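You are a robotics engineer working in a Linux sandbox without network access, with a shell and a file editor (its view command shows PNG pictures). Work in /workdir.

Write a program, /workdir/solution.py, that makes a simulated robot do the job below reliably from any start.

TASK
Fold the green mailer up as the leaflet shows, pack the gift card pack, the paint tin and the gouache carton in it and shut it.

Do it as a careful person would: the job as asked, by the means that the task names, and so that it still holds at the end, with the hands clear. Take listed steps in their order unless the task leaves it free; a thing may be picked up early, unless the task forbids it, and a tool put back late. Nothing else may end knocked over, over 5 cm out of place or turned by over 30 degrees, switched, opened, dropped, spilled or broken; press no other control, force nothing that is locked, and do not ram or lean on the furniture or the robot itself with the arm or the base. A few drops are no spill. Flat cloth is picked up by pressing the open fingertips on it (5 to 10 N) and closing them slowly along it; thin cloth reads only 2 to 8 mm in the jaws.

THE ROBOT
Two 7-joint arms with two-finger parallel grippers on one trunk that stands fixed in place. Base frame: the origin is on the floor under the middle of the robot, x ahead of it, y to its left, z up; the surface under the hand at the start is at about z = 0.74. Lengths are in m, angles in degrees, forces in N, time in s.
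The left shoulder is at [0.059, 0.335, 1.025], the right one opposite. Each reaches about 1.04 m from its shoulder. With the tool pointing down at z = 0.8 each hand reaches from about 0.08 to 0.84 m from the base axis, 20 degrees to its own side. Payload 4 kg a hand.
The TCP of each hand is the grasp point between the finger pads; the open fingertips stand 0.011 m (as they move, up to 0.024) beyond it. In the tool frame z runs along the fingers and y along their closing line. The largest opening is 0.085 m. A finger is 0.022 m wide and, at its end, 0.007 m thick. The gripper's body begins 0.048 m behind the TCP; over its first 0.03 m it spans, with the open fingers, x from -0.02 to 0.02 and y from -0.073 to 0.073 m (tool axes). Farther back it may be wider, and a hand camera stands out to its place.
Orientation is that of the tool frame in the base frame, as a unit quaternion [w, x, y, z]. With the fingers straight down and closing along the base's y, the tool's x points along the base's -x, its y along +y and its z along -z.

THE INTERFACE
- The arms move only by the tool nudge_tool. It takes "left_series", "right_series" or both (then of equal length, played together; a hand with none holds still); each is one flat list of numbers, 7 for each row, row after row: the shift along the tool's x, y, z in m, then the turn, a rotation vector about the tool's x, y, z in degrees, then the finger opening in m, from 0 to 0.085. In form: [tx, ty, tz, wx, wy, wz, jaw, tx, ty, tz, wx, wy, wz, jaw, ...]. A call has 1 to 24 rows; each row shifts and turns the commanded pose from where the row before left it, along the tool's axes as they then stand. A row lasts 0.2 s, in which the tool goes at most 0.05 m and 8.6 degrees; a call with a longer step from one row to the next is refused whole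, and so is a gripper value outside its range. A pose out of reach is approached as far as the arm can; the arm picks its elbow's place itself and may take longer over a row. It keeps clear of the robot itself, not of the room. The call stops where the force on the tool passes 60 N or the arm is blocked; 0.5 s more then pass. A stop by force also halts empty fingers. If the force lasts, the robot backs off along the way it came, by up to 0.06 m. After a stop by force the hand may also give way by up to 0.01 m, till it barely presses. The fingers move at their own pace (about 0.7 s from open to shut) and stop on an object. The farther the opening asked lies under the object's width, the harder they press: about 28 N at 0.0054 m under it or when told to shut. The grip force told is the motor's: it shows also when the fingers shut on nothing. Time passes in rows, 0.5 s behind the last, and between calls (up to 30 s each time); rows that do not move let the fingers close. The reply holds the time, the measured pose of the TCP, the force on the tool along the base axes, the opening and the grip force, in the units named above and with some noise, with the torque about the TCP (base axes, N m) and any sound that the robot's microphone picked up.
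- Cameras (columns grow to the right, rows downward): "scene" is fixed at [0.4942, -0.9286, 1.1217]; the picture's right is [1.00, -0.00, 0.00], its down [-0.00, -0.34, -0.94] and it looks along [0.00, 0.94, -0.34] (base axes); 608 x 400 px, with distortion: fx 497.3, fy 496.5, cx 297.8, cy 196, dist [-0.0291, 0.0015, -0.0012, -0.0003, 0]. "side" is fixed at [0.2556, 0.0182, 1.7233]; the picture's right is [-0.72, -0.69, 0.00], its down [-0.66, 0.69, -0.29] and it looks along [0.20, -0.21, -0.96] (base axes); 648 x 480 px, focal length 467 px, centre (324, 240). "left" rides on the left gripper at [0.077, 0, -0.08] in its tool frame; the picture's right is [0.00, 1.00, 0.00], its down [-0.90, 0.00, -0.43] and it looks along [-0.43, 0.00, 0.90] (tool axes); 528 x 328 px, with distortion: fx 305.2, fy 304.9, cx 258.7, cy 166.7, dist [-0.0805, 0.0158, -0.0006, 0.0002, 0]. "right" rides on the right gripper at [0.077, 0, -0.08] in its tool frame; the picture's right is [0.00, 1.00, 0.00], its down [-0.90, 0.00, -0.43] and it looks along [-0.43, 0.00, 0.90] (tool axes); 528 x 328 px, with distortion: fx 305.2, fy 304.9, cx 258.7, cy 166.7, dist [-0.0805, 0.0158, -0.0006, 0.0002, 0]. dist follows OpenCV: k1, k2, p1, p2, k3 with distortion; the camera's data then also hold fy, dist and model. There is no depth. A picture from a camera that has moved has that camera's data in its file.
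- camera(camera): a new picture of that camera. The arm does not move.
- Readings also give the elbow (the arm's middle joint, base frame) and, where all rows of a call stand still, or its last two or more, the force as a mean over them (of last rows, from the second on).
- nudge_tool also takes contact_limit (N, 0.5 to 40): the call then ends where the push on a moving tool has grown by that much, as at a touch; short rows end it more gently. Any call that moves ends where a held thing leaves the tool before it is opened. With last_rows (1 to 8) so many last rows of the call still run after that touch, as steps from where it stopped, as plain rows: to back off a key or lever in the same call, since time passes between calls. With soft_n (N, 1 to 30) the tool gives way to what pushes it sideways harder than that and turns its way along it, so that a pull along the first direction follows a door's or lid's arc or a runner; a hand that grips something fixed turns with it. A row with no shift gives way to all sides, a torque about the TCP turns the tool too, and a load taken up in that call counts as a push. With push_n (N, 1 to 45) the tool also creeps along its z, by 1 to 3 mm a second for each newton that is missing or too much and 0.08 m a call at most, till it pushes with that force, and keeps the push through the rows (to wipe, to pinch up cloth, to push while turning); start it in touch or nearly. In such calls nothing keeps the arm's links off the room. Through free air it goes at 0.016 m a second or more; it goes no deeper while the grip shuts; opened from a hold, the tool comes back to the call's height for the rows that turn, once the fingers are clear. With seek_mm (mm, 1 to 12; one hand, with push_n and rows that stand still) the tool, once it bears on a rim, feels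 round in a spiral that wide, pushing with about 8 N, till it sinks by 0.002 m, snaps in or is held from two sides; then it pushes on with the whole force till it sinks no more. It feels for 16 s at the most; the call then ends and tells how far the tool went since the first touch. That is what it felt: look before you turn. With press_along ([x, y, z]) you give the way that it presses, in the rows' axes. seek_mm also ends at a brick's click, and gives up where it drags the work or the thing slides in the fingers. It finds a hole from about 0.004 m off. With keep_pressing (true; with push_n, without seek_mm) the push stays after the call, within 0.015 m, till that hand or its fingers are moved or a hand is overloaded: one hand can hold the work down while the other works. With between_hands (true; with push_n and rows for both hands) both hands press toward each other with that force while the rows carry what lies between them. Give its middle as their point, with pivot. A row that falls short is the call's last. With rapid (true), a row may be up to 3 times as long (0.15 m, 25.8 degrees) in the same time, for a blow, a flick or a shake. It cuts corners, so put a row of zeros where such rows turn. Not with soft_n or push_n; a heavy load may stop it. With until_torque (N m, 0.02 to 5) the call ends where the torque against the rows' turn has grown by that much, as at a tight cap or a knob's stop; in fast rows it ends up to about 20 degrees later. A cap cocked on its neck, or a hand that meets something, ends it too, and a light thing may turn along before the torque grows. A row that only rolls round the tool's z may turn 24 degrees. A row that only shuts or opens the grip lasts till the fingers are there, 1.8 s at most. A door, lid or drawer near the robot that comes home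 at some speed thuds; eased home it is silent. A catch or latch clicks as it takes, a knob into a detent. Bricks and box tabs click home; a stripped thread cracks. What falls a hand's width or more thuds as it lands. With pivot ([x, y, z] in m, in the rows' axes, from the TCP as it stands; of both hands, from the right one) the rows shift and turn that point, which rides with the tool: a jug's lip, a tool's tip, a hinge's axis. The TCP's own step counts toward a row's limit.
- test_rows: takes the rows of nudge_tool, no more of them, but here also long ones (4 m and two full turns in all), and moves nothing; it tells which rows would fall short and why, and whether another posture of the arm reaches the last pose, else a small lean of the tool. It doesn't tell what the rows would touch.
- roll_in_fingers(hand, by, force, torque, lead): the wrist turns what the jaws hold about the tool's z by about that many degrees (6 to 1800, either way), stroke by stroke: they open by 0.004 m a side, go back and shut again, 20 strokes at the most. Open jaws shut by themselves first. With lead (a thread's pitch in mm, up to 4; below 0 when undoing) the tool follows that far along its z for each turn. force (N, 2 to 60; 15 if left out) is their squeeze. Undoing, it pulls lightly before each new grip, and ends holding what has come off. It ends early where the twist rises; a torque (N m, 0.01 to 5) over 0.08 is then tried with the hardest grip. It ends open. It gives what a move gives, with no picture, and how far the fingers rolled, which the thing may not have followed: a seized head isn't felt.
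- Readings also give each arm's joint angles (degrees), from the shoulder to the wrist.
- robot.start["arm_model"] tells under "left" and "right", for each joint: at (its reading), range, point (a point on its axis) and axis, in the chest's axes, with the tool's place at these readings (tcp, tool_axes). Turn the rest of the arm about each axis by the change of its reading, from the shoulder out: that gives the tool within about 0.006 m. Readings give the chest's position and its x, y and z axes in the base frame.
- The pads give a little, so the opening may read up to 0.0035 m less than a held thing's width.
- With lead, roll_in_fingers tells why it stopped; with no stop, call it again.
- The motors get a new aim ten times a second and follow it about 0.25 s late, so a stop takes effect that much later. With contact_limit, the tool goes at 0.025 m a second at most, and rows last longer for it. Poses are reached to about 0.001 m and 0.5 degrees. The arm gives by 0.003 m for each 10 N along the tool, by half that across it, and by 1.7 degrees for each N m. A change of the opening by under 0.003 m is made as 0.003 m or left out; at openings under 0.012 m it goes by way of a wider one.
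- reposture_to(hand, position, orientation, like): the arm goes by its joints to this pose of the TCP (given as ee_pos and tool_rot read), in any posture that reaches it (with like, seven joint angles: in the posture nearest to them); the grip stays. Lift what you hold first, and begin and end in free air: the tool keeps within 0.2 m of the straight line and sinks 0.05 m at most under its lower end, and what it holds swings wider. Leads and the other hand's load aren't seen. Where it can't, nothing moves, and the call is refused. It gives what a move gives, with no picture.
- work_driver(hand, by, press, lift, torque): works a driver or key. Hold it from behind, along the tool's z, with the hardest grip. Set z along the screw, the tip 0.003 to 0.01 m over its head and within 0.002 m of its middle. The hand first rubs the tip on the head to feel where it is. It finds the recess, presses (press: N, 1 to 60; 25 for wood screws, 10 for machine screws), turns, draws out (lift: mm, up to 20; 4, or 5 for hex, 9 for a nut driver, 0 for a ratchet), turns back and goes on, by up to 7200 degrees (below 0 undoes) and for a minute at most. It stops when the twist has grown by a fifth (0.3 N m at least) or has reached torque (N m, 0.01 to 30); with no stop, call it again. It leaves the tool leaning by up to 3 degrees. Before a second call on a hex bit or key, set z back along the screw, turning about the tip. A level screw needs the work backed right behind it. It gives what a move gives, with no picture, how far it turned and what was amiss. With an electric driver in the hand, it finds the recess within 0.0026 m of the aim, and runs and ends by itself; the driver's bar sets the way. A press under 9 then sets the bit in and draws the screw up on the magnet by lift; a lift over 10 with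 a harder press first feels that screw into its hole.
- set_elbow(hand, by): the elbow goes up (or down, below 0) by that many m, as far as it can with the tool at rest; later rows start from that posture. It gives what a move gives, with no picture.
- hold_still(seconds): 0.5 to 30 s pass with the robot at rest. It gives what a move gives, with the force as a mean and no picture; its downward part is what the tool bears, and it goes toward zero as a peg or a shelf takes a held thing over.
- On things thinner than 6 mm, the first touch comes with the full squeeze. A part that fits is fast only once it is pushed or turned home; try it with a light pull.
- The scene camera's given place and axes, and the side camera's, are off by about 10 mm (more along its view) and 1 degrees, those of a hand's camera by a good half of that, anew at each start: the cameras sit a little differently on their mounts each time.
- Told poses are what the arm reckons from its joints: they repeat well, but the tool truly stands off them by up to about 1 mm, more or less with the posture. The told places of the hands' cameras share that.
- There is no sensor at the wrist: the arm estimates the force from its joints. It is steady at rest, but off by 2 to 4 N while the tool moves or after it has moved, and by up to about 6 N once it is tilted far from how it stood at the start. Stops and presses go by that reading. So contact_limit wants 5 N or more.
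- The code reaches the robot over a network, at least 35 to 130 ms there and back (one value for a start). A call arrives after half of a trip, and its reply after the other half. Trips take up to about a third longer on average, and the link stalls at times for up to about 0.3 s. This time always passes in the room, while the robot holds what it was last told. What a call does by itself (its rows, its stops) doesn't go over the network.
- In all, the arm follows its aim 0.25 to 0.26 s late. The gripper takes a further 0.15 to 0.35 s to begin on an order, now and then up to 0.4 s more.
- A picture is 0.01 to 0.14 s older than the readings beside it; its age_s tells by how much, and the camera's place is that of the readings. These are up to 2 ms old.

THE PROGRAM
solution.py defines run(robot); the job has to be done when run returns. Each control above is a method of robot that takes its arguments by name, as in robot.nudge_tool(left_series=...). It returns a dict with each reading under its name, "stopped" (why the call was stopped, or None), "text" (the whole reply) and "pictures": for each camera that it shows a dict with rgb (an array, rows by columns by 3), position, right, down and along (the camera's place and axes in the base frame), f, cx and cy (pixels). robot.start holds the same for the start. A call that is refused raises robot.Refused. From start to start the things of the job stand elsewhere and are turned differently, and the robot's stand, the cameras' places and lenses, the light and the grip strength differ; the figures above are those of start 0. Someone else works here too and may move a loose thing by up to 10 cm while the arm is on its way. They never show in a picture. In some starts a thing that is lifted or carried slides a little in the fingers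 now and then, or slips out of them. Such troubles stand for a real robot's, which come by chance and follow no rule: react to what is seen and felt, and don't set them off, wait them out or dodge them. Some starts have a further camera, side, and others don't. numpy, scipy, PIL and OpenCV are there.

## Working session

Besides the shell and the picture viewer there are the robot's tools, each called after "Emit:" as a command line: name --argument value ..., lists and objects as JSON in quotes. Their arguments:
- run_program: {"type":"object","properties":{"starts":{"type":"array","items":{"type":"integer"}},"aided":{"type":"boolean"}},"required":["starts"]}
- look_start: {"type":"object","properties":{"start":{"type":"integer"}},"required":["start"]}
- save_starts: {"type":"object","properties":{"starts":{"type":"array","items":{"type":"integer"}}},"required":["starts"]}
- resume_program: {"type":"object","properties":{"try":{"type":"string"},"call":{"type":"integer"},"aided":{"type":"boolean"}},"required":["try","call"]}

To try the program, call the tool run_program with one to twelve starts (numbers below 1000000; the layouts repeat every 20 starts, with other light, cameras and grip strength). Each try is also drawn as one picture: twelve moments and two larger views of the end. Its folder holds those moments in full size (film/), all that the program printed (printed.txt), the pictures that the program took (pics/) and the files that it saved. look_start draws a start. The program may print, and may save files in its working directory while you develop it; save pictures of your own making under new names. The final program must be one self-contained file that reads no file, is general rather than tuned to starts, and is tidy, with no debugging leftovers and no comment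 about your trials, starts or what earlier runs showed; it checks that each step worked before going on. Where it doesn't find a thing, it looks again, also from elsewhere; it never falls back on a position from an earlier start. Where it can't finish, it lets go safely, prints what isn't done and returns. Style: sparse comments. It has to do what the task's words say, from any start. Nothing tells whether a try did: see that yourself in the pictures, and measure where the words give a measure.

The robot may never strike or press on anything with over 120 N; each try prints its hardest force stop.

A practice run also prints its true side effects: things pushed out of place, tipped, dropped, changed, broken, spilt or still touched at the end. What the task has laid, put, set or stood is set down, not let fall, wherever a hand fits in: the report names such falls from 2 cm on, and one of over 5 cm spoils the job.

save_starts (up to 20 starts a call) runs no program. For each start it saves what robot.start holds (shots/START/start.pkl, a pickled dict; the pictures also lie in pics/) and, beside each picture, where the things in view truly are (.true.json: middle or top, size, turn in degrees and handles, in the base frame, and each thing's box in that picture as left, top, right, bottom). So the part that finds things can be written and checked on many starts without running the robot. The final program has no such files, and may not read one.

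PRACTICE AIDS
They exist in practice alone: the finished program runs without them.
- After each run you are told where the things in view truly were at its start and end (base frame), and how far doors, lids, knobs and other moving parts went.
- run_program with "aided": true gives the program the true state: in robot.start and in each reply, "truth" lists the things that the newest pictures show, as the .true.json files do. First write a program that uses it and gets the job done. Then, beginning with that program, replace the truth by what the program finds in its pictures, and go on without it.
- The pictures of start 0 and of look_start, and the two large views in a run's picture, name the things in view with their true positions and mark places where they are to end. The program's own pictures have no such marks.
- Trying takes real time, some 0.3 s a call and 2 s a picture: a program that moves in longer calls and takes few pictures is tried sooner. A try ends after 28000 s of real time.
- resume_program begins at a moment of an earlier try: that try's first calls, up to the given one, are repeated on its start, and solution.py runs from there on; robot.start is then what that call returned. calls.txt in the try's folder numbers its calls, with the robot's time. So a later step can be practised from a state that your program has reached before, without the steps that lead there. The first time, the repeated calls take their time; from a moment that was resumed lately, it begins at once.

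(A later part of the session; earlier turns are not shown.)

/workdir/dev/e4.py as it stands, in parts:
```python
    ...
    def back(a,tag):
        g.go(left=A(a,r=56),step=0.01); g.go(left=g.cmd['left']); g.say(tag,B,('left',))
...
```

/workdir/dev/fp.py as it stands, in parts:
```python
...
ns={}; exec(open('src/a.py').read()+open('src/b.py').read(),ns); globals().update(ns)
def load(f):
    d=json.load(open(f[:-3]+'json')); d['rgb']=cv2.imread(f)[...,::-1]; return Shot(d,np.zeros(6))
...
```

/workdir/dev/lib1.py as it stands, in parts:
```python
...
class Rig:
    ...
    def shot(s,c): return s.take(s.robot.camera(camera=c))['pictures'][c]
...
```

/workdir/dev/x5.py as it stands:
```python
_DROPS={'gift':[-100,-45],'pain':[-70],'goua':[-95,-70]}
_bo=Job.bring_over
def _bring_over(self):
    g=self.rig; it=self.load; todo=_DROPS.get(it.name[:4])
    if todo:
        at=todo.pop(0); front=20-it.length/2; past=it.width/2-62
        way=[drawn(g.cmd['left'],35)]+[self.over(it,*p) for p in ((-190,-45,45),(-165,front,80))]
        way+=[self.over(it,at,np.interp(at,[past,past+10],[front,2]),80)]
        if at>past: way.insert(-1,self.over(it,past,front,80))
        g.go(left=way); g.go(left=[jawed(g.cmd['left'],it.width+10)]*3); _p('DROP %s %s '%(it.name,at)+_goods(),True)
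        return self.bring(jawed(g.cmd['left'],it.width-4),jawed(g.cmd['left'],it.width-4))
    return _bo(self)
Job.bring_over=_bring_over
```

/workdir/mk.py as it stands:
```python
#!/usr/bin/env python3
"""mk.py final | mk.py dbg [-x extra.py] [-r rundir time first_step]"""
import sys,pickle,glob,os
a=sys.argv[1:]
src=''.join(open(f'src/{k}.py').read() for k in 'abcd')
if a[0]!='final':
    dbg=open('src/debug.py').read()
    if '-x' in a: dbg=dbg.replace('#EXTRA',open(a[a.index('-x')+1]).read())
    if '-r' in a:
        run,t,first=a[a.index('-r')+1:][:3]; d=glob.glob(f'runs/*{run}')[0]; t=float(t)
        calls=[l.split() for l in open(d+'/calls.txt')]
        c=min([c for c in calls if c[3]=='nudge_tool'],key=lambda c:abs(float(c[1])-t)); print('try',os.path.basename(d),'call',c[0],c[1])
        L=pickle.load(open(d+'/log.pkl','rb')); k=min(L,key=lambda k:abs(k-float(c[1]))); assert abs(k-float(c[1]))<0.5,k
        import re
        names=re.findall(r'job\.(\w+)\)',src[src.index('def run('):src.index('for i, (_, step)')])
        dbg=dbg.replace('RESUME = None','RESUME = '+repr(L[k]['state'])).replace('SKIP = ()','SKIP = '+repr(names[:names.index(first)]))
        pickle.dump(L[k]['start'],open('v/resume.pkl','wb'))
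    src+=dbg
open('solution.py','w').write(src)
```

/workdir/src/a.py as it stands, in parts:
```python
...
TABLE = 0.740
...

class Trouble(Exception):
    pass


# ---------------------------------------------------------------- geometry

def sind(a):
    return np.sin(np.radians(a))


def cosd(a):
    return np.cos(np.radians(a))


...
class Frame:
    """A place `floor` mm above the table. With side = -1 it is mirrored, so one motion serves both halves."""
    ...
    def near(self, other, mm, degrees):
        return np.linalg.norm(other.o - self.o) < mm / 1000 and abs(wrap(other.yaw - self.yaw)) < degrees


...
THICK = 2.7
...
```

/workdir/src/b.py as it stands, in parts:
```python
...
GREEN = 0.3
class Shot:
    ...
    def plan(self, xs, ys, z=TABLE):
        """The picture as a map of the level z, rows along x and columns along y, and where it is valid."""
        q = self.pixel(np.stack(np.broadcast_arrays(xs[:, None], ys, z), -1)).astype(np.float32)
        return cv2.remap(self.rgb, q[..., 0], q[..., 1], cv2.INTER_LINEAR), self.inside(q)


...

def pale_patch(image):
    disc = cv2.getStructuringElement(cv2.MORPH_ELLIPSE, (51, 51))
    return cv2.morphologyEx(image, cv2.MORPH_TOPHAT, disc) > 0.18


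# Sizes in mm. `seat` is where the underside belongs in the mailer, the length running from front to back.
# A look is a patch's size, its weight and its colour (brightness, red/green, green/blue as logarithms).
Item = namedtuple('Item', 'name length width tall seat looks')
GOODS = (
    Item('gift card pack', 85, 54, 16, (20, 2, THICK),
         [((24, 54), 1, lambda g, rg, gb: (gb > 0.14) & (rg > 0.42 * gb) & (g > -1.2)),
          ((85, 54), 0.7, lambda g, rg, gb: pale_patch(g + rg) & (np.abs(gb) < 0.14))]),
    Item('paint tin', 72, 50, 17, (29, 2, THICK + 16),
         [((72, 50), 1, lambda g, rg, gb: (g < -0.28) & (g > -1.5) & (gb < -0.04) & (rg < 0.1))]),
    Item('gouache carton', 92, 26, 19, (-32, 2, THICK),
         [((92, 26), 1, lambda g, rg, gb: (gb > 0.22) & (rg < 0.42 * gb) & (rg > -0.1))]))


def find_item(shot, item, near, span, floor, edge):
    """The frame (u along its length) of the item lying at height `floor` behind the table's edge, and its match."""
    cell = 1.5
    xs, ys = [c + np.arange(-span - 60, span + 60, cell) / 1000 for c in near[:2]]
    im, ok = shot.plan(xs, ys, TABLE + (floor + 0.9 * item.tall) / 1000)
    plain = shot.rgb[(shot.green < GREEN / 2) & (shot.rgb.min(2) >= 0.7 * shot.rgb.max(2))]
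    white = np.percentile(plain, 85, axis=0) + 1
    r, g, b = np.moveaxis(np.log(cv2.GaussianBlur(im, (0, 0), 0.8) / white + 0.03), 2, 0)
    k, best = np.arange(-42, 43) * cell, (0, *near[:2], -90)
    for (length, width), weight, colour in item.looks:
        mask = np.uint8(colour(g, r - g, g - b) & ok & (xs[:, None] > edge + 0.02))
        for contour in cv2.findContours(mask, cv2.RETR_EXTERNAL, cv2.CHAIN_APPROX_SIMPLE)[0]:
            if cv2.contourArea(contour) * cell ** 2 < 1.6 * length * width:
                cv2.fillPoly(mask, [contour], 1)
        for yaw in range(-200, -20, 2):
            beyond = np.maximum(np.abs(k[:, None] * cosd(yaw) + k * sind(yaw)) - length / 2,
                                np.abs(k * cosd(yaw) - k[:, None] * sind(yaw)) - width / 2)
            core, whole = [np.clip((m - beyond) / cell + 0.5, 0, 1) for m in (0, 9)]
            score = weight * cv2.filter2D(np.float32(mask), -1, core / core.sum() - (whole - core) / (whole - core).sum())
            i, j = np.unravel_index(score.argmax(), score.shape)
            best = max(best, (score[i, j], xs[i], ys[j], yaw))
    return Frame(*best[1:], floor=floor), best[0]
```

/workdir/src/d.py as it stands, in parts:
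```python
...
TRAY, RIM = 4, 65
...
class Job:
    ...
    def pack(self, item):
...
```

```bash
cd /workdir && sed -n 400,720p src/d.py; cat dev/fp2.py; cat dev/mkdrop.py
```

```text
            g.move(**{hands(B)[0]: [B.tool((200, -60, 230), -30, 30, -30, 85)] * 2 for B in (self.B, self.B.mirrored(-1))})
            shots = g.look(*HANDS)
            if all(best_angle(shots, self.B, lambda a: box_panels(**{part: a})) >= least
                   for part, least in (('flap', 25), ('right', 45), ('left', 45))):
                return
            self.pinch_front(self.B)
        raise Trouble("the lid's wings and flap do not stay folded")

    # -- packing

    def watch(self, u=150, v=-45, z=175):
        self.rig.move(right=[self.B.tool((u, v, z), -20, 18, -10, 85)] * 2)

    def box_at_home(self):
        return self.B.near(Frame(*HOME), 10, 5) and self.unmoved(OPEN_BOX, ['right'], 0.55, 6, 3)

    def sight_box(self):
        for place in ((150, -45, 175), (190, -90, 240), (140, -120, 300)):
            self.watch(*place)
            B = self.sight(OPEN_BOX, ['right'], 0.65)
            if B:
                return B
        raise Trouble('the mailer is not to be seen')

    def shift_box(self, place):
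        for _ in range(2):
            self.B = self.sight_box()
        self.pinch_front(self.B)
        self.carry('right', *place)
        self.let_go('right')
        self.watch()

    def bring_home(self):
        """Looks at the open mailer and, if it has been moved, carries it back."""
        self.watch()
        for _ in range(3):
            if self.box_at_home():
                return
            self.shift_box(HOME)
        raise Trouble('the mailer does not stay in its place')

    def outside(self, F):
        """How far (mm) F lies outside the mailer's walls."""
        return (np.abs(self.B.local(F.o)[:2]) - (89, 55)).max()

    def spot(self, item, near, span, floor, least):
        """Where the left camera sees the item, on the level `floor` or on top of the mailer's walls; else None."""
        shot = self.rig.look('left')[0]
        F, match = find_item(shot, item, near, span, floor, self.edge)
        perched, other = find_item(shot, item, self.B.o, 100, RIM, self.edge)
        if other > match and abs(self.outside(perched)) < item.length / 2:
            F, match = perched, other
        return F if match > least else None

    def sightings(self, item):
        """Looks over the table for the item, from one place after another."""
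        g = self.rig
        for x, y, az in 2 * [(0.45, 0.15, -90), (0.42, 0, 180), (0.42, 0.2, 180), (0.45, 0.3, 90), (0.42, -0.1, -90)]:
            g.move(left=moved(g.aim['left'], Z * max(0, 1050 - 1000 * g.aim['left'].p[2])))
            g.move(left=[upright(x, y, 1.05, az)] * 2)
            F = self.spot(item, (0.45, y), 230, TRAY, 0.5)
            if F:
                yield F
        raise Trouble(f'the {item.name} is not to be seen')

    def in_box(self, F):
        return self.outside(F) < -5 and F.floor < RIM

    def over(self, item, u, v, floor, spare=-4):
        return around(item, Frame(*self.B.point((u, v, 0))[:2], self.B.yaw - 90), floor, spare)

    def grips(self, item):
        return abs(self.rig.opening('left') - item.width) < 2.6

    def grasp(self, item, F, spare):
        """Goes down about the item and grips it. `load` is then the item as it lies, flat or on its side."""
        g = self.rig
        g.go(step=5, touch=8, left=around(item, F, 0, spare))
        short = max(0, 1000 * (g.pose('left').p - g.aim['left'].p)[2])
        if short > 5:
            return False
        for lying in (item, item._replace(width=item.tall, tall=item.width)):
            g.go(left=[around(lying, F, short, s) for s in (4, -4, -4)])
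            if self.grips(lying):
                self.load = lying
                return True
        g.move(left=[jawed(g.cmd['left'], item.width + spare)] * 2)
        return False

    def approach(self, item, F):
        """Hovers over the item in two stages. Returns where it is seen, or None, and whether the hand is over it."""
        for above in (100, 30):
            self.rig.move(left=around(item, F, above, 24))
            seen = self.spot(item, F.o, 120, TRAY, 0.5)
            if not seen or np.linalg.norm(seen.o - F.o) > 0.012:
                return seen, False
            F = seen if above > 50 else F
        return F, True

    def drag(self, item, F, mm):
        """Slides the item sideways under the fingertips, to make room for the fingers beside it."""
        g = self.rig
        g.move(left=[F.tool((0, 0, item.tall + z), 0) for z in (56, 56, 56, 11)])
        g.go(step=3, touch=7, left=F.tool((0, 0, item.tall - 8), 0))
        g.move(step=5, left=moved(g.cmd['left'], F.R @ (0, mm, -1)))
        g.move(left=drawn(g.cmd['left'], 60))

    def pick(self, item):
        """Takes the item up from wherever it lies; False if that is in the mailer."""
        g, F, sightings, shifts = self.rig, None, self.sightings(item), [0, 28, -56, 56]
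        for _ in range(12):
            F = F or next(sightings)
            if self.in_box(F):
                return False
            if self.outside(F) < 70 and F.floor < RIM and not self.B.near(Frame(*ASIDE), 10, 5):
                g.move(left=upright(0.42, 0.05, 1.05, 180))
                self.shift_box(ASIDE)
            F, over_it = self.approach(item, F)
            if over_it and self.grasp(item, F, 18):
                return True
            g.move(left=drawn(g.cmd['left'], 50))
            shift = over_it and F.floor < RIM and shifts and shifts.pop(0)
            if shift:
                self.drag(item, F, shift)
        raise Trouble(f'the {item.name} could not be picked up')

    def bring(self, *way, **how):
        """Moves the load; False if it has slipped out."""
        self.rig.go(left=list(way), **how)
        if not self.grips(self.load):
            self.load = None
        return bool(self.load)

    def bring_over(self):
        """Takes the load past the lid's wing to above its seat, once the mailer is seen in its place."""
        item, parked = self.load, drawn(self.rig.cmd['left'], 35)
        (u, v, _), front, past = item.seat, 20 - item.length / 2, item.width / 2 - 62
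        stations = (-190, -45, 45), (-165, front, 80), (past, front, 80), (past + 10, v, 80), (u, v, 80)
        for _ in range(3):
            way = [self.over(item, *p) for p in stations]
            if not (self.bring(parked) and self.bring(way[0])):
                return False
            if self.box_at_home():
                if not self.bring(*way[1:]):
                    return False
                if self.box_at_home():
                    return True
                if not self.bring(*way[::-1]):
                    return False
            parked = around(item, Frame(0.42, 0.12, -180), 45)
            if not self.bring(parked):
                return False
            self.bring_home()
        raise Trouble('the mailer does not stay in its place')

    def set_down(self):
        g, item, (u, v, floor) = self.rig, self.load, self.load.seat
        seated = (self.bring(self.over(item, u, v, floor + 18), step=15, touch=15)
                  and self.bring(self.over(item, u, v, floor - 3), step=3, touch=7))
        g.move(left=[jawed(g.cmd['left'], item.width + 7)] * 3)
        self.load = None
        return seated

    def look_in(self, item):
        """Where the item lies in the mailer, or None."""
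        g = self.rig
        u, _, z = self.B.local(g.cmd['left'].p)
        g.move(left=moved(g.cmd['left'], Z * max(0, 100 - z)))
        way = [(-190, -55, max(z, 100)), (-190, -55, 100), (-40, -55, 100)] if u < -100 or z > 150 else []
        g.move(left=[self.over(item, *p, 7) for p in way + [(item.seat[0], -30, 100)] * 2])
        F = self.spot(item, self.B.o, 70, item.seat[2], 0.45)
        return F if F and self.in_box(F) else None

    def reseat(self, item, F, laid):
        """Sets an item that fell in or lies off its seat down anew; False if there is no need or no room for the hand."""
        (u, v, floor), place, azimuth = item.seat, self.B.local(F.o)[:2], wrap(F.yaw - self.B.yaw)
        hand = np.abs(rot(Z, azimuth)[:2, 1]) * (item.width / 2 + 34 - floor / 2)
        seated = laid and np.linalg.norm(place - (u, v)) < 9 and abs(azimuth + 90) < 9
        if seated or azimuth > 30 or (np.abs(place) + hand > (88, 60)).any():
            return False
        self.rig.move(left=around(item, F, 80 - floor, 12))
        if self.grasp(item, F, 12):
            if self.bring(around(self.load, F, 25), self.over(self.load, u, v, floor + 25), step=10):
                self.set_down()
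        return True

    def pack(self, item):
        for _ in range(4):
            picked = self.pick(item)
            laid = picked and self.bring_over() and self.set_down()
            F = self.look_in(item)
            for again in (False, True):
                if F and self.reseat(item, F, laid or again):
                    F = self.look_in(item) or F
            self.rig.move(left=[self.over(item, u, -55, 100, 7) for u in (-40, -190)])
            if F or laid or not picked:
                return
        raise Trouble(f'the {item.name} could not be packed')

    def pack_all(self):
        self.bring_home()
        for item in GOODS:
            self.pack(item)

    # -- shutting

    def brace(self):
        """Pinches the left wall, which squares the mailer to the hand, then holds it down with one finger."""
        g = self.rig

        def astride(z, jaw):
            return self.B.mirrored(-1).tool((84.6, -10, z), 90, 20, -90, jaw)

        def press(z):
            return self.B.mirrored(-1).tool((85.5, -10, z), 90, 38, 0, 20, (0, -10, 0))

        for _ in range(3):
            self.bring_home()
            self.B = self.sight_box()
            g.move(left=[moved(astride(110, 30), self.B.R @ (-70, -30, 0)), astride(95, 30)])
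            if self.box_at_home():
                g.move(step=10, left=[astride(48, jaw) for jaw in (30, 14, 0, 0)])
                pinched = self.holds('left', 7, 12)
                g.move(step=10, left=[astride(48, 20)] * 4 + [astride(80, 20), press(72)])
                g.move(step=3, left=press(58))
                if pinched and g.pose('left').p[2] - g.aim['left'].p[2] > 0.003:
                    g.steady = {'left'}
                    return
            self.unbrace()
        raise Trouble('the mailer could not be held down')

    def unbrace(self):
        g = self.rig
        g.steady = set()
        g.move(step=15, left=moved(g.aim['left'], Z * 30))
        g.move(left=moved(g.aim['left'], self.B.R @ (-55, 0, 55)))

    def close_lid(self):
        """Leads the flap in and presses the lid down. Returns how far (mm) it stood proud under the finger."""
        g, B, jaw = self.rig, self.B, 45

        def lead(lid, flap, r, lean, gap=0):
            n, y = lid_way(lid + flap - 90), lid_way(90 - lean)
            p = LID_HINGE + LID_LENGTH * lid_way(lid) + r * lid_way(lid + flap)
            return B.tool(p + n * (HINGE + gap + 3.5 * abs(n @ y)) - y * (3.5 + jaw / 2), 0, lean, 90, jaw)

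        def press(lid, lean, jaw=62, gap=0):
            p = LID_HINGE + 63 * lid_way(lid) + lid_way(lid - 90) * (HINGE + gap - 3) + lid_way(90 - lean) * jaw / 2
            return B.tool(p, 0, lean, 90, jaw)

        g.move(right=B.tool((150, 70, 235), 0, 10, 30, jaw))
        g.move(right=[moved(lead(-27, 52, 36, 15, 20), Z * 45), lead(-27, 52, 36, 15, 14)])
        g.move(step=6, right=[lead(*w) for w in ((-27, 52, 36, 15), (-12, 58, 36, 10), (3, 64, 36, 5), (15, 71, 36, 1),
                                                  (25, 80, 36, -2), (35, 91, 36, -5))])
        for w in ((45, 105, 36, -6), (52, 117, 36, -8), (58, 115, 36, -13), (64, 110, 32, -15),
                  (70, 105, 25, -11), (75, 101, 18, -7)):
            g.move(step=6, right=lead(*w))
        g.move(step=4, right=[press(76, -7, 52), press(78, -6)])
        for w in ((85, -2), (90, 0), (94, 0)):
            g.move(step=4, right=press(*w))
        g.wait('right', 3)
        proud = (g.pose('right').p - press(90, 0).p)[2] * 1000
        g.move(step=8, right=press(90, 0, gap=50))
        return proud

    def lid_angle(self):
        self.watch()
        self.B = self.sight(SHUT_BOX, ['right'], 0.6) or self.B
        return best_angle(self.rig.look('right'), self.B, lambda a: box_panels(a - 30, 90 if a > 105 else 48)) - 30

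    def reopen(self, lid):
        """Swings a lid whose flap has stayed outside back open."""
        def under(angle, u=40):
            return self.B.tool(LID_HINGE + 126 * lid_way(angle) + u * X, 90, 76)

        self.rig.move(right=[moved(under(lid + 32, 150), Z * 60), under(lid + 32, 120)])
        self.rig.move(step=10, right=[under(a) for a in np.linspace(lid + 32, -35, 12)] + [under(15), under(15, 150)])

    def shut(self):
        for _ in range(3):
            self.brace()
            proud = self.close_lid()
            lid = self.lid_angle()
            if lid < 70:
                self.reopen(lid)
            self.unbrace()
            if proud < 5 and lid >= 80 and self.lid_angle() >= 80:
                return
            if lid >= 70:
                break
        raise Trouble('the lid does not stay shut')

    def withdraw(self):
        g = self.rig
        g.steady, g.cmd = set(), {h: g.pose(h)._replace(jaw=g.cmd[h].jaw) for h in HANDS}
        if self.load:
            g.go(step=5, touch=8, left=moved(g.cmd['left'], -Z * 100))
        for h in HANDS:
            pose = jawed(g.pose(h), min(85, g.opening(h) + 16))
            g.go(**{h: [pose] * 3})
            g.go(step=10, touch=20, **{h: drawn(pose, 80)})


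def run(robot):
    job = Job(robot)
    steps = [('find the blank', job.survey),
             ('raise the front wall', job.raise_front),
             ('raise the back wall', job.raise_back),
             ('roll the right side', job.right_side),
             ('roll the left side', job.left_side),
             ("fold the lid's wings and flap", job.lid_parts),
             ('pack the goods', job.pack_all),
             ('shut the lid', job.shut)]
    for i, (_, step) in enumerate(steps):
        try:
            step()
        except Exception as why:
            print(f'Stopped, as {why}. Not done:', '; '.join(name for name, _ in steps[i:]))
            job.withdraw()
            return
    print('The mailer is folded, packed and shut.')
import sys; sys.path.insert(0,'dev')
from fp import *
it=GOODS[0]._replace(looks=GOODS[0].looks[1:])
for run in sys.argv[1:]:
    d=glob.glob('runs/*'+run)[0]; fs=sorted(glob.glob(d+'/pics/*_left.png')); out=[]
    for f in [f for f in fs if int(f[-12:-9])>238][:int(13)]:
        s=load(f); c=np.array(s.data['position']); a=np.array(s.data['along']); p=c+a*(c[2]-0.75)/0.9
        F,m=find_item(s,it,(0.45,p[1]) if c[2]>1.1 else p,230 if c[2]>1.1 else 120,4,0.26); out.append(f'{f[-12:-9]}{"H" if c[2]>1.1 else ""}:{m:.2f}'+(f'@{F.o[0]:.2f},{F.o[1]:.2f}' if m>0.38 else ''))
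    print(run,*out)
#!/usr/bin/env python3
"""mkdrop.py "{'gift':[u,...],...}" : drop each item at those u on the crossing"""
import sys
open('dev/x5.py','w').write('''_DROPS=%s
_bo=Job.bring_over
def _bring_over(self):
    g=self.rig; it=self.load; todo=_DROPS.get(it.name[:4])
    if todo:
        at=todo.pop(0); front=20-it.length/2; past=it.width/2-62
        way=[drawn(g.cmd['left'],35)]+[self.over(it,*p) for p in ((-190,-45,45),(-165,front,80))]
        way+=[self.over(it,at,np.interp(at,[past,past+10],[front,2]),80)]
        if at>past: way.insert(-1,self.over(it,past,front,80))
        g.go(left=way); g.go(left=[jawed(g.cmd['left'],it.width+10)]*3); _p('DROP %%s %%s '%%(it.name,at)+_goods(),True)
        return self.bring(jawed(g.cmd['left'],it.width-4),jawed(g.cmd['left'],it.width-4))
    return _bo(self)
Job.bring_over=_bring_over
'''%sys.argv[1])
```

```bash
cd /workdir && cat dev/fp.py; ls runs | tail -8; ls runs/*071_start29/pics | tail -20
```

```text
import sys,glob,json,cv2,numpy as np,time
ns={}; exec(open('src/a.py').read()+open('src/b.py').read(),ns); globals().update(ns)
def load(f):
    d=json.load(open(f[:-3]+'json')); d['rgb']=cv2.imread(f)[...,::-1]; return Shot(d,np.zeros(6))
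if __name__=='__main__':
  for run in sys.argv[1:]:
    d=glob.glob('runs/*'+run)[0]; fs=sorted(glob.glob(d+'/pics/*_left.png')); rs=sorted(glob.glob(d+'/pics/*_right.png'))
    edge=table_edge([load(f) for f in fs[1:4]+rs[1:4]]); print(run,'edge',edge)
    for f in fs[1:4]+[f for f in fs if int(f[-12:-9])>200]:
        s=load(f); c=np.array(s.data['position'])
        if c[2]<1.1: continue
        out=[]
        for it in GOODS:
            F,m=find_item(s,it,(0.45,c[1]+0.077*np.sign(round(s.data['along'][1],1))),230,4,edge); out.append(f'{it.name[:4]} {m:.2f} {np.round(F.o[:2],2)}')
        print('  ',f[-12:-9],np.round(c[:2],2),*out)
069_start114
069_start115
069_start116
069_start117
069_start118
069_start119
070_start29
071_start29
256_left.json
256_left.png
259_left.json
259_left.png
262_left.json
262_left.png
267_left.json
267_left.png
270_left.json
270_left.png
273_left.json
273_left.png
277_left.json
277_left.png
280_left.json
280_left.png
284_left.json
284_left.png
287_left.json
287_left.png
```

```bash
cd /workdir && cat > dev/fp3.py <<'E'
import sys; sys.path.insert(0,'dev')
from fp import *
def rect(shot,item,near,span,floor,edge):
    cell=1.5
    xs, ys = [c + np.arange(-span - 60, span + 60, cell) / 1000 for c in near[:2]]
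    im, ok = shot.plan(xs, ys, TABLE + (floor + 0.9 * item.tall) / 1000)
    red=np.log(cv2.GaussianBlur(im[...,0],(0,0),0.8)+8)
    ok=cv2.erode(np.uint8(ok&(xs[:,None]>edge+0.02)),np.ones((41,41)))
    k,best=np.arange(-42,43)*cell,(0,0,0,0)
    for yaw in range(-200,-20,3):
        a,b=k[:,None]*cosd(yaw)+k*sind(yaw),k*cosd(yaw)-k[:,None]*sind(yaw)
        steps=[]
        for d,along in [(s*a-item.length/2,np.abs(b)<item.width/2-5) for s in (1,-1)]+[(s*b-item.width/2,np.abs(a)<item.length/2-5) for s in (1,-1)]:
            K=np.sign(-d)*(np.abs(np.abs(d)-4)<2.5)*along
            K=(K>0)/(K>0).sum()-(K<0)/(K<0).sum()
            steps.append(cv2.filter2D(red,-1,K))
        score=np.min(steps,0)*ok
        i,j=np.unravel_index(score.argmax(),score.shape)
        best=max(best,(score[i,j],xs[i],ys[j],yaw))
    return best
it=GOODS[0]
for run in sys.argv[1:]:
    d=glob.glob('runs/*'+run)[0]; fs=sorted(glob.glob(d+'/pics/*_left.png')); out=[]
    for f in [f for f in fs if int(f[-12:-9])>190][:int(24)]:
        s=load(f); c=np.array(s.data['position']); a=np.array(s.data['along']); p=c+a*(c[2]-0.75)/0.9
        m,x,y,w=rect(s,it,(0.45,p[1]) if c[2]>1.1 else p,230 if c[2]>1.1 else 120,4,0.26); out.append(f'{f[-12:-9]}{"H" if c[2]>1.1 else ""}:{m:.2f}'+(f'@{x:.2f},{y:.2f},{w}' if m>0.08 else ''))
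    print(run,*out)
E
time python3 dev/fp3.py 071_start29 9_start117 9_start118; grep -n "DROP\|gift" runs/*071_start29/trace.txt | head -8 | cut -c1-250
```

```text
071_start29 239H:0.13@0.36,0.08,-197 241:0.21@0.33,0.18,-83 243:0.31@0.34,0.18,-92 252:0.30@0.40,-0.08,-179 256H:0.14@0.36,0.08,-197 259H:0.59@0.40,-0.08,-179 262H:0.22@0.35,0.11,-71 267H:0.37@0.40,-0.06,-179 270H:0.51@0.40,-0.08,-179 273H:0.14@0.36,0.08,-197 277H:0.58@0.40,-0.08,-179 280H:0.21@0.35,0.11,-68 284H:0.37@0.40,-0.06,-179 287H:0.51@0.40,-0.08,-179
9_start117 247:0.17@0.36,-0.07,-26 254H:0.16@0.38,0.08,-200 256:0.22@0.35,0.10,-200 258:0.23@0.48,0.21,-122 266:0.31@0.34,-0.11,-122 270H:0.18@0.38,0.08,-188 272:0.24@0.37,0.18,-65 275:-0.00 279:0.27@0.33,0.18,-71
9_start118 231:0.17@0.37,-0.07,-32 239H:0.12@0.49,0.29,-80 241:0.26@0.38,0.31,-80 243:0.27@0.38,0.31,-92 252:0.25@0.34,-0.10,-122 257H:0.10@0.37,0.30,-56 259:0.26@0.41,0.35,-101 262:0.04 265:0.23@0.40,0.31,-92 268:0.04 272:0.21@0.36,0.30,-62 275:-0.00 278:0.22@0.36,0.30,-68 281:0.33@0.40,0.31,-116 284:0.31@0.37,0.32,-179 287:0.25@0.41,0.21,-182 290:0.25@0.36,0.29,-134 293:0.24@0.41,0.21,-197
5: ITEM sightings:955 gift card pack floor 4 match 0.91 at [0.439 0.16 ] -78 truth-fit [-1.4 -1.7 8. ] 0 tilt 0
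6: ITEM sightings:955 gift card pack floor 65 match 0.00 at [0.42 -0.21] -90 truth-fit [-371. 17. -53.] 12 tilt 0
7:[6] t=400.2 approach:987 | l [-371 18 109] w=78.3 gift [-371 17 12] 12 0 pain [-350 -70 12] 17 0 goua [-391 98 13] 16 0
8: ITEM approach:988 gift card pack floor 4 match 0.92 at [0.439 0.162] -80 truth-fit [0.1 -2.1 8. ] 2 tilt 0
9: ITEM approach:988 gift card pack floor 65 match 0.00 at [0.42 -0.21] -90 truth-fit [-371. 17. -53.] 12 tilt 0
10:[8] t=402.3 approach:987 | l [-373 19 39] w=78.3 gift [-371 17 12] 12 0 pain [-350 -70 12] 17 0 goua [-391 98 13] 16 0
11: ITEM approach:988 gift card pack floor 4 match 0.92 at [0.438 0.162] -80 truth-fit [0.4 -0.6 8. ] 2 tilt 0
12: ITEM approach:988 gift card pack floor 65 match 0.00 at [0.42 -0.21] -90 truth-fit [-371. 17. -53.] 12 tilt 0
real	0m31.334s
user	0m31.205s
sys	0m0.138s
```

```bash
cd /workdir && python3 - <<'E'
s=open('src/b.py').read()
i=s.index('def pale_patch')
s=s[:i]+'''# Sizes in mm. `seat` is where the underside belongs in the mailer, the length running from front to back.
# `patch` is the size of the part that has `colour` (brightness, red/green, green/blue as logarithms).
Item = namedtuple('Item', 'name length width tall seat patch colour')
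CARD = Item('gift card pack', 85, 54, 16, (20, 2, THICK), (24, 54),
            lambda g, rg, gb: (gb > 0.14) & (rg > 0.42 * gb) & (g > -1.2))
TIN = Item('paint tin', 72, 50, 17, (29, 2, THICK + 16), (72, 50),
           lambda g, rg, gb: (g < -0.28) & (g > -1.5) & (gb < -0.04) & (rg < 0.1))
CARTON = Item('gouache carton', 92, 26, 19, (-32, 2, THICK), (92, 26),
              lambda g, rg, gb: (gb > 0.22) & (rg < 0.42 * gb) & (rg > -0.1))
CELL = 1.5


def contrast(image, inner, outer):
    return cv2.filter2D(np.float32(image), -1, inner / inner.sum() - outer / outer.sum())


def patch_match(mask, a, b, length, width):
    beyond = np.maximum(np.abs(a) - length / 2, np.abs(b) - width / 2)
    core, whole = [np.clip((m - beyond) / CELL + 0.5, 0, 1) for m in (0, 9)]
    return contrast(mask, core, whole - core)


def pale_match(image, a, b, length, width):
    """How much darker it gets beyond the weakest of a rectangle's four sides."""
    sides = [(s * p - size / 2, np.abs(q) < other / 2 - 5)
             for p, q, size, other in ((a, b, length, width), (b, a, width, length)) for s in (1, -1)]
    return np.min([contrast(image, *[run & (np.abs(d - gap) < 2.5) for gap in (-4, 4)]) for d, run in sides], 0)


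def find_item(shot, item, near, span, floor, edge):
    """The frame (u along its length) of the item lying at height `floor` behind the table's edge, and its match."""
    xs, ys = [c + np.arange(-span - 60, span + 60, CELL) / 1000 for c in near[:2]]
    im, ok = shot.plan(xs, ys, TABLE + (floor + 0.9 * item.tall) / 1000)
    ok &= xs[:, None] > edge + 0.02
    plain = shot.rgb[(shot.green < GREEN / 2) & (shot.rgb.min(2) >= 0.7 * shot.rgb.max(2))]
    white = np.percentile(plain, 85, axis=0) + 1
    r, g, b = np.moveaxis(np.log(cv2.GaussianBlur(im, (0, 0), 0.8) / white + 0.03), 2, 0)
    mask = np.uint8(item.colour(g, r - g, g - b) & ok)
    for contour in cv2.findContours(mask, cv2.RETR_EXTERNAL, cv2.CHAIN_APPROX_SIMPLE)[0]:
        if cv2.contourArea(contour) * CELL ** 2 < 1.6 * np.prod(item.patch):
            cv2.fillPoly(mask, [contour], 1)

    def best(match, image, size):
        k, found = np.arange(-42, 43) * CELL, (0, *near[:2], -90)
        for yaw in range(-200, -20, 2):
            score = ok * match(image, k[:, None] * cosd(yaw) + k * sind(yaw), k * cosd(yaw) - k[:, None] * sind(yaw), *size)
            i, j = np.unravel_index(score.argmax(), score.shape)
            found = max(found, (score[i, j], xs[i], ys[j], yaw))
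        return found

    found = best(patch_match, mask, item.patch)
    if item is CARD and found[0] < 0.45:  # its underside is plain white
        found = max(found, best(pale_match, 1.25 * r * ok, (item.length, item.width)))
    return Frame(*found[1:], floor=floor), found[0]


'''
open('src/b.py','w').write(s)
d=open('src/d.py').read().replace('for item in GOODS:','for item in (CARD, TIN, CARTON):'); open('src/d.py','w').write(d)
E
grep -n GOODS src/*.py dev/fp*.py; grep -n "contrast" src/b.py
cat > dev/fp4.py <<'E'
import sys; sys.path.insert(0,'dev')
from fp import *
from multiprocessing import Pool
it=CARD._replace(colour=lambda g,rg,gb: g>99); ns['CARD']=it
def one(run):
    d=glob.glob('runs/*'+run)[0]; fs=sorted(glob.glob(d+'/pics/*_left.png')); out=[]
    for f in [f for f in fs if int(f[-12:-9])>190][:int(14)]:
        s=load(f); c=np.array(s.data['position']); a=np.array(s.data['along']); p=c+a*(c[2]-0.75)/0.9
        if c[1]<-0.1 and c[2]<1.0: F,m=find_item(s,it,(0.42,-0.21),70,3,0.26)
        else: F,m=find_item(s,it,(0.45,p[1]) if c[2]>1.1 else p,230 if c[2]>1.1 else 120,4,0.26)
        F2,m2=find_item(s,it,(0.42,-0.21),100,65,0.26)
        if m>0.36: out.append(f'{f[-12:-9]}{"H" if c[2]>1.1 else ""}:{m:.2f}@{F.o[0]:.2f},{F.o[1]:.2f}')
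        if m2>0.36: out.append(f'{f[-12:-9]}RIM:{m2:.2f}@{F2.o[0]:.2f},{F2.o[1]:.2f}')
    return ' '.join([run]+out)
cv2.setNumThreads(1)
for r in Pool(4).imap(one,sys.argv[1:]): print(r)
E
nproc; time python3 dev/fp4.py 071_start29 $(for i in $(seq 100 119); do echo _start$i; done)
```

```text
src/debug.py:28:    return ' '.join(f"{it.name[:4]} {np.round(B.local(np.array(t['centre']))).astype(int)} {wrap(t['yaw']-B.yaw):.0f} {t.get('tilt')}" for it in GOODS for t in [_D.T.get(it.name)] if t)
dev/fp.py:13:        for it in GOODS:
dev/fp2.py:3:it=GOODS[0]._replace(looks=GOODS[0].looks[1:])
dev/fp3.py:21:it=GOODS[0]
169:        contrast = cv2.morphologyEx(np.log(grey + 10), cv2.MORPH_GRADIENT, np.ones((3, 3)))
170:        busy += ok & (cv2.dilate(contrast, np.ones((3, 3))) > 0.09)
190:def contrast(image, inner, outer):
197:    return contrast(mask, core, whole - core)
204:    return np.min([contrast(image, *[run & (np.abs(d - gap) < 2.5) for gap in (-4, 4)]) for d, run in sides], 0)
2
071_start29 252:0.38@0.44,-0.34 259H:0.75@0.40,-0.08 267H:0.47@0.40,-0.06 270H:0.65@0.40,-0.08 277H:0.74@0.40,-0.08 284H:0.47@0.40,-0.06 287H:0.64@0.40,-0.08
_start100 278:0.88@0.42,-0.23 278RIM:0.56@0.38,-0.21 300:0.51@0.43,-0.34 318:0.38@0.43,-0.09 318RIM:0.48@0.38,-0.19
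_start101 266:0.90@0.42,-0.24 266RIM:0.59@0.38,-0.21 288:0.43@0.43,-0.34 310:0.48@0.42,-0.19 310RIM:0.39@0.38,-0.21
_start102 273:0.61@0.42,-0.23 273RIM:0.40@0.38,-0.21 295:0.38@0.45,-0.34 317:0.43@0.42,-0.26 317RIM:0.42@0.39,-0.21
_start103
_start104 251:1.00@0.42,-0.23 251RIM:0.65@0.38,-0.21 273:0.43@0.42,-0.25 296:0.45@0.42,-0.25 296RIM:0.44@0.38,-0.19
_start105 275:1.04@0.44,-0.23 275RIM:0.60@0.39,-0.21 297:0.63@0.43,-0.23 297RIM:0.38@0.39,-0.21 320:0.78@0.44,-0.19 320RIM:0.60@0.39,-0.21
_start106 264:0.95@0.43,-0.24 264RIM:0.65@0.39,-0.21 286:0.51@0.42,-0.23 309:0.55@0.43,-0.19 309RIM:0.45@0.39,-0.21
_start107 264:0.73@0.41,-0.24 264RIM:0.52@0.38,-0.21 286:0.54@0.42,-0.34 308:0.66@0.41,-0.19 308RIM:0.58@0.38,-0.21
_start108 272:0.97@0.42,-0.24 272RIM:0.67@0.38,-0.22 294:0.53@0.42,-0.24 294RIM:0.38@0.38,-0.22 317:0.60@0.42,-0.20 317RIM:0.43@0.38,-0.21
_start109 271:0.83@0.42,-0.23 271RIM:0.57@0.39,-0.21 293:0.56@0.42,-0.23 293RIM:0.43@0.38,-0.22 315:0.58@0.42,-0.23 315RIM:0.53@0.39,-0.20
_start110 256:0.83@0.42,-0.23 256RIM:0.58@0.38,-0.21 272:0.82@0.42,-0.23 272RIM:0.59@0.38,-0.21 297:0.50@0.42,-0.34
_start111 264:0.72@0.43,-0.23 264RIM:0.48@0.38,-0.22 286:0.50@0.42,-0.23 286RIM:0.48@0.38,-0.22 309:0.66@0.43,-0.19 309RIM:0.56@0.39,-0.20
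_start112 248:0.70@0.42,-0.23 248RIM:0.49@0.38,-0.21 270:0.44@0.42,-0.23 292:0.50@0.42,-0.25 292RIM:0.42@0.38,-0.20
_start113 261:0.74@0.42,-0.24 261RIM:0.52@0.38,-0.22 276:0.76@0.42,-0.24 276RIM:0.52@0.38,-0.22 298:0.48@0.42,-0.23
_start114 279:0.48@0.43,-0.23 279RIM:0.51@0.39,-0.22 301:0.45@0.43,-0.23 301RIM:0.42@0.39,-0.22 324:0.61@0.43,-0.19 324RIM:0.55@0.39,-0.19
_start115 269:0.97@0.43,-0.23 269RIM:0.69@0.39,-0.21 292:0.53@0.43,-0.23 292RIM:0.43@0.39,-0.21 314:0.57@0.43,-0.19 314RIM:0.44@0.39,-0.21
_start116 265:0.84@0.42,-0.23 265RIM:0.54@0.38,-0.21 287:0.47@0.42,-0.22 309:0.46@0.42,-0.23 309RIM:0.37@0.38,-0.20
_start117 266RIM:0.37@0.38,-0.22
_start118 252:0.47@0.43,-0.34 281:0.38@0.40,0.31
_start119 252:0.92@0.42,-0.23 252RIM:0.62@0.38,-0.21 279:0.49@0.42,-0.23
real	5m17.569s
user	10m12.727s
sys	0m0.581s
```

```bash
cd /workdir && python3 - <<'E'
s=open('src/b.py').read()
i=s.index('# Sizes in mm. `seat`')
s=s[:i]+'''# Sizes in mm. `seat` is where the underside belongs in the mailer, the length running from front to back.
# `patch` is the size of the part that has `colour` (brightness, red/green, green/blue as logarithms).
Item = namedtuple('Item', 'name length width tall seat patch colour')
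CARD = Item('gift card pack', 85, 54, 16, (20, 2, THICK), (24, 54),
            lambda g, rg, gb: (gb > 0.14) & (rg > 0.42 * gb) & (g > -1.2))
TIN = Item('paint tin', 72, 50, 17, (29, 2, THICK + 16), (72, 50),
           lambda g, rg, gb: (g < -0.28) & (g > -1.5) & (gb < -0.04) & (rg < 0.1))
CARTON = Item('gouache carton', 92, 26, 19, (-32, 2, THICK), (92, 26),
              lambda g, rg, gb: (gb > 0.22) & (rg < 0.42 * gb) & (rg > -0.1))
CARD_FACE_DOWN = CARD._replace(patch=(85, 54), colour=None)
CELL = 1.5


def excess(image, inner, outer):
    return cv2.filter2D(np.float32(image), -1, inner / inner.sum() - outer / outer.sum())


def patch_match(mask, a, b, length, width):
    beyond = np.maximum(np.abs(a) - length / 2, np.abs(b) - width / 2)
    core, whole = [np.clip((m - beyond) / CELL + 0.5, 0, 1) for m in (0, 9)]
    return excess(mask, core, whole - core)


def pale_match(image, a, b, length, width):
    """How much darker it gets beyond the weakest of a rectangle's four sides."""
    sides = [(s * p - size / 2, np.abs(q) < other / 2 - 5)
             for p, q, size, other in ((a, b, length, width), (b, a, width, length)) for s in (1, -1)]
    return 1.25 * np.min([excess(image, *[run & (np.abs(d - gap) < 2.5) for gap in (-4, 4)]) for d, run in sides], 0)


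def find_item(shot, item, near, span, floor, edge):
    """The frame (u along its length) of the item lying at height `floor` behind the table's edge, and its match."""
    xs, ys = [c + np.arange(-span - 60, span + 60, CELL) / 1000 for c in near[:2]]
    im, ok = shot.plan(xs, ys, TABLE + (floor + 0.9 * item.tall) / 1000)
    plain = shot.rgb[(shot.green < GREEN / 2) & (shot.rgb.min(2) >= 0.7 * shot.rgb.max(2))]
    white = np.percentile(plain, 85, axis=0) + 1
    r, g, b = np.moveaxis(np.log(cv2.GaussianBlur(im, (0, 0), 0.8) / white + 0.03), 2, 0)
    ok &= xs[:, None] > edge + 0.02
    match, image = pale_match, r * ok
    if item.colour:
        match, image = patch_match, np.uint8(item.colour(g, r - g, g - b) & ok)
        for contour in cv2.findContours(image, cv2.RETR_EXTERNAL, cv2.CHAIN_APPROX_SIMPLE)[0]:
            if cv2.contourArea(contour) * CELL ** 2 < 1.6 * np.prod(item.patch):
                cv2.fillPoly(image, [contour], 1)
    k, best = np.arange(-42, 43) * CELL, (0, *near[:2], -90)
    for yaw in range(-200, -20, 2):
        score = match(image, k[:, None] * cosd(yaw) + k * sind(yaw), k * cosd(yaw) - k[:, None] * sind(yaw), *item.patch)
        i, j = np.unravel_index(score.argmax(), score.shape)
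        best = max(best, (score[i, j], xs[i], ys[j], yaw))
    return Frame(*best[1:], floor=floor), best[0]


'''
open('src/b.py','w').write(s)
a=open('src/a.py').read().replace('''class Trouble(Exception):
    pass
''','''class Trouble(Exception):
    pass


class Unseen(Trouble):
    pass
'''); open('src/a.py','w').write(a)
d=open('src/d.py').read()
d=d.replace('''        for item in (CARD, TIN, CARTON):
            self.pack(item)
''','''        try:
            self.pack(CARD)
        except Unseen:
            self.pack(CARD_FACE_DOWN)
        self.pack(TIN)
        self.pack(CARTON)
''').replace("raise Trouble(f'the {item.name} is not to be seen')","raise Unseen(f'the {item.name} is not to be seen')")
open('src/d.py','w').write(d)
E
sed -i 's/for it in GOODS/for it in (CARD,TIN,CARTON)/' src/debug.py dev/fp.py; cat dev/x5.py | head -1; python3 dev/mkdrop.py "{'gift':[-92],'pain':[-70],'goua':[-95]}"; grep -n "DROP" runs/*07[01]_start29/trace.txt | cut -c1-200; cat tv.sh; cat src/debug.py
```

```text
_DROPS={'gift':[-100,-45],'pain':[-70],'goua':[-95,-70]}
runs/070_start29/trace.txt:17:DROP gift card pack -75 gift [-76 -22 74] -91 3 pain [-350 -70 12] 17 0 goua [-391 98 13] 16 0
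runs/070_start29/trace.txt:69:DROP paint tin -118 gift [22 1 11] -89 0 pain [-120 -14 8] -95 0 goua [-391 98 13] 16 0
runs/071_start29/trace.txt:17:DROP gift card pack -100 gift [-135 -23 8] -90 180 pain [-350 -70 12] 17 0 goua [-391 98 13] 16 0
#!/bin/bash
d=$(ls -d runs/* | tail -1); [ -n "$1" ] && d=$(ls -d runs/*$1)
grep -vE "floor 65 match 0.[0-4]|FIT|sightings:9[0-9]+ \||pinch_front|let_go|sight_box|close_lid|brace" $d/trace.txt | sed -E 's/ (goua \[-(3|4)|pain \[-(3|4)|gift \[-(3|4))[^]]*\] -?[0-9]+ 0//g; s/gift card pack|paint tin|gouache carton//; s/ t=[0-9.]+//' | cut -c1-170


# ======== development trace (not part of the final program)
import sys as _sys, re as _re, pickle as _pickle, copy as _copy
np.set_printoptions(suppress=True, linewidth=200)
RESUME = None
class _D:
    job = None; T = {}; fresh = {}; n = 0; log = {}; dry = False; tol = 4
def _p(o, loud=False):
    o = _re.sub(r'\[ ', '[', _re.sub(' +', ' ', o))
    if _D.dry or loud: print(o)
    if not _D.dry:
        with open('trace.txt', 'a') as f: f.write(o + '\n')
def _where():
    f = _sys._getframe(1); out = []
    while f:
        if isinstance(f.f_locals.get('self'), Job) and not f.f_code.co_name.startswith(('_', '<', 'unmoved', 'box_at', 'watch', 'spot')) and f.f_code.co_name != 'bring': out.append(f'{f.f_code.co_name}:{f.f_lineno}')
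        f = f.f_back
    return out[0] if out else ''
def _truth():
    m = _D.T.get('green mailer'); B = _D.job.B
    if not m or B is None: return ''
    e = B.local(np.array(m['centre']))
    o = f"| box {e[0]:.0f},{e[1]:.0f},{wrap(m['yaw']-B.yaw):.0f}" + (f" tilt {m['tilt']}" if m.get('tilt') else '') + ' '
    return o + ' '.join(''.join(w[0] for w in k.split()) + f"={t['now']:.0f}" for k, t in sorted(_D.fresh.items()) if 'now' in t and abs(t['now']) > 1.5 and not (abs(t['now']-90) < _D.tol and ('wall' in k or 'ear' in k)))
def _goods():
    B = _D.job.B
    return ' '.join(f"{it.name[:4]} {np.round(B.local(np.array(t['centre']))).astype(int)} {wrap(t['yaw']-B.yaw):.0f} {t.get('tilt')}" for it in (CARD,TIN,CARTON) for t in [_D.T.get(it.name)] if t)
class _Spy:
    def __init__(s, robot): s.r = robot; s.start = robot.start; s.Refused = robot.Refused; s.take(robot.start); _D.dry = type(robot).__name__ == 'Fake'
    def take(s, r):
        if r.get('truth'):
            _D.fresh = {t['name'].replace('green mailer ', ''): t for t in r['truth']}; _D.T.update(_D.fresh)
        return r
    def __getattr__(s, k):
        def call(**kw):
            _D.n += 1; r = s.take(getattr(s.r, k)(**kw))
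            if k == 'nudge_tool':
                notes = [l[:150] for l in r['text'].split('\n') if not _re.match(r'(left_|right_|time|chest|stops so far|(left|right) joints allow)', l) and 'as was asked' not in l]
                if notes: _p(f'   NOTE {_D.n} {notes}')
            return r
        return call
def _keep():
    j = _D.job; g = j.rig
    if _D.dry: return
    st = dict(cmd={h: (p.tolist(), R.tolist(), float(w)) for h, (p, R, w) in g.cmd.items()}, aim={h: (p.tolist(), R.tolist(), float(w)) for h, (p, R, w) in g.aim.items()},
              steady=list(g.steady), mounts={h: m.tolist() for h, m in g.mounts.items()}, B=j.B and [float(x) for x in (*j.B.o[:2], j.B.yaw)], edge=j.edge and float(j.edge))
    _D.log[round(g.last['time'], 1)] = dict(state=st, start={**{k: v for k, v in g.last.items() if k != 'pictures'}, 'truth': list(_D.T.values()), 'pictures': {}})
    if _D.n % 10 == 0 or _D.n < 0: _dump()
def _dump():
    if not _D.dry: _pickle.dump(_D.log, open('log.pkl', 'wb'))
_go = Rig.go
def _spy_go(self, *a, **kw):
    r = _go(self, *a, **kw); B = _D.job.B or Frame(0, 0, 0)
    o = f"[{_D.n}] t={self.last['time']:.1f} {_where()}"
    for h in HANDS:
        if h in kw or h in self.steady:
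            p, R, w = self.pose(h); F = self.force(h) @ B.R; e = (p - self.aim[h].p) @ B.R * 1000
            o += f" | {h[0]}" + (f" {np.round(B.local(p + R[:, 2] * tip_reach(w))).astype(int)}" if h in kw else '') + (f" e={np.round(e).astype(int)}" if np.abs(e).max() > 2.5 else '') + (f" F={np.round(F).astype(int)}" if np.abs(F).max() > 4.5 else '') + (f" T={np.round(np.array(self.last[h + '_ft_torque']) @ R, 2)}" if r and 'grasp' in o else '') + f" w={w*1000:.1f}"
    if self.last['left_elbow'][1] > 0.42: o += f" ELBOW {self.last['left_elbow'][1]:.2f}"
    _p(o + ' ' + (_goods() if any(k in o for k in ('approach', 'drag', 'pick', 'bring_over', 'pack', 'grasp', 'set_down', 'look_in', 'reseat')) else _truth())); _keep()
    return r
Rig.go = _spy_go
_fit = fit
def fit(shots, B, model, mounts=()):
    F, q = _fit(shots, B, model, mounts); m = _D.T.get('green mailer')
    _p(f"   FIT {_where()} share {q:.2f} shift {np.round(B.local(F.o)[:2], 1)} {wrap(F.yaw-B.yaw):.1f}" + (f" truth-fit {np.round(F.local(np.array(m['centre']))[:2], 1)} {wrap(m['yaw']-F.yaw):.1f}" if m else '') + (f" {np.round(mounts, 1).tolist()}" if len(mounts) else ''))
    return F, q
_find = find_item
def find_item(shot, item, *a):
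    F, q = _find(shot, item, *a); t = _D.T.get(item.name)
    _p(f"   ITEM {_where()} {item.name} floor {F.floor} match {q:.2f} at {np.round(F.o[:2], 3)} {F.yaw}" + (f" truth-fit {np.round(F.local(np.array(t['centre'])), 1)} {wrap(2*(t['yaw']-F.yaw))/2:.0f} tilt {t.get('tilt')}" if t else ''))
    return F, q
_best = best_angle
def best_angle(*a):
    r = _best(*a); _p(f"   ANGLE {_where()} {r}"); return r
_close = Job.close_lid
def _spy_close(self):
    r = _close(self); _p(f"   PROUD {r:.1f}"); return r
Job.close_lid = _spy_close
_init = Job.__init__
def _spy_init(self, robot):
    _init(self, robot); _D.job = self; g = self.rig
    if RESUME:
        for k in ('cmd', 'aim'):
            for h, (p, R, w) in RESUME[k].items(): getattr(g, k)[h] = Pose(np.array(p), np.array(R), w)
        g.steady = set(RESUME['steady']); self.edge = RESUME['edge']; self.B = Frame(*RESUME['B']); self.clutter = np.array([[0.9, 0.9, TABLE]])
        for h in HANDS: g.mounts[h][:] = RESUME['mounts'][h]
Job.__init__ = _spy_init
SKIP = ()
for _k in SKIP: setattr(Job, _k, lambda self: None)
#EXTRA
_run = run
def run(robot):
    try: _run(_Spy(robot))
    finally:
        _dump()
        if _D.job.B is not None: _p('END ' + _truth() + ' ' + _goods(), True)
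```

```bash
cd /workdir && python3 dev/mkdrop.py "{'gift':[-100],'pain':[-70],'goua':[-95]}" && ./mk.py dbg -x dev/x5.py -r 055_start29 391.4 pack_all
```

```text
try 055_start29 call 193 391.4
```

Emit:
resume_program --try "055_start29" --call 193 --aided true

```text
start 29: the program ran to its end; ended at 530 s after 82 calls; force stops 0; side effects: none; picture: runs/072_start29/film.png
truly, at the start (base frame, m): green mailer middle [0.4, -0.213, 0.741], turned -118.0 degrees; gift card pack middle [0.437, 0.161, 0.752], turned -78.0 degrees; green mailer inside top [0.404, -0.215, 0.743], turned -118.0 degrees; paint tin middle [0.35, 0.14, 0.752], turned -73.0 degrees; gouache carton middle [0.518, 0.181, 0.753], turned -74.0 degrees; goods tray middle [0.433, 0.16, 0.745], turned -76.0 degrees; green mailer back wall middle [0.476, -0.254, 0.741], turned to -0.0 degrees (shut 90.0, open 0.0); green mailer left back ear middle [0.526, -0.157, 0.741], turned to 0.0 degrees (shut 90.0, open 0.0); green mailer lid middle [0.55, -0.293, 0.741], turned to -0.0 degrees (shut 90.0, open 0.0); green mailer left lid wing middle [0.597, -0.205, 0.741], turned to 0.0 degrees (shut 90.0, open 0.0); green mailer left outer wall middle [0.457, -0.108, 0.741], turned to -0.0 degrees (shut 90.0, open 0.0); green mailer right back ear middle [0.424, -0.349, 0.741], turned to 0.0 degrees (shut 90.0, open 0.0); green mailer right lid wing middle [0.503, -0.382, 0.741], turned to 0.0 degrees (shut 90.0, open 0.0); green mailer left inner wall middle [0.489, -0.047, 0.741], turned to 0.0 degrees (shut 90.0, open 0.0); green mailer left wall top middle [0.473, -0.077, 0.741], turned to 0.0 degrees (shut 90.0, open 0.0); green mailer tuck flap middle [0.621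, -0.331, 0.741], turned to -0.0 degrees (shut 90.0, open 0.0)
truly, at the end (base frame, m): 
truly, parts that move: green mailer back wall turns from 90 (shut) to 0 (open) degrees: -0 at the start, -0 to 90.3 on the way, 90.3 at the end; green mailer left back ear turns from 90 (shut) to 0 (open) degrees: 0 at the start, 0 to 89.5 on the way, 89.5 at the end; green mailer lid turns from 90 (shut) to 0 (open) degrees: -0 at the start, -29.2 to -0 on the way, -29.2 at the end; green mailer left lid wing turns from 90 (shut) to 0 (open) degrees: 0 at the start, 0 to 96.9 on the way, 96.9 at the end; green mailer left outer wall turns from 90 (shut) to 0 (open) degrees: -0 at the start, -0 to 89.6 on the way, 89.6 at the end; green mailer right back ear turns from 90 (shut) to 0 (open) degrees: 0 at the start, 0 to 0 on the way, 0 at the end; green mailer right lid wing turns from 90 (shut) to 0 (open) degrees: 0 at the start, 0 to 97.5 on the way, 97.5 at the end; green mailer left inner wall turns from 90 (shut) to 0 (open) degrees: 0 at the start, 0 to 88.7 on the way, 88.7 at the end
DROP gift card pack -100 gift [-102 -23 88] -89 0 pain [-350 -70 12] 17 0 goua [-391 98 13] 16 0
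Stopped, as a move fell short: stopped in row 5 (left hand): the arm was blocked; the commanded pose is now the measured one. Not done: pack the goods; shut the lid
END | box -66,30,0 llw=97 l=-29 rlw=98 gift [-167 7 88] -89 0 pain [-415 -40 12] 17 0 goua [-456 128 13] 16 0
```

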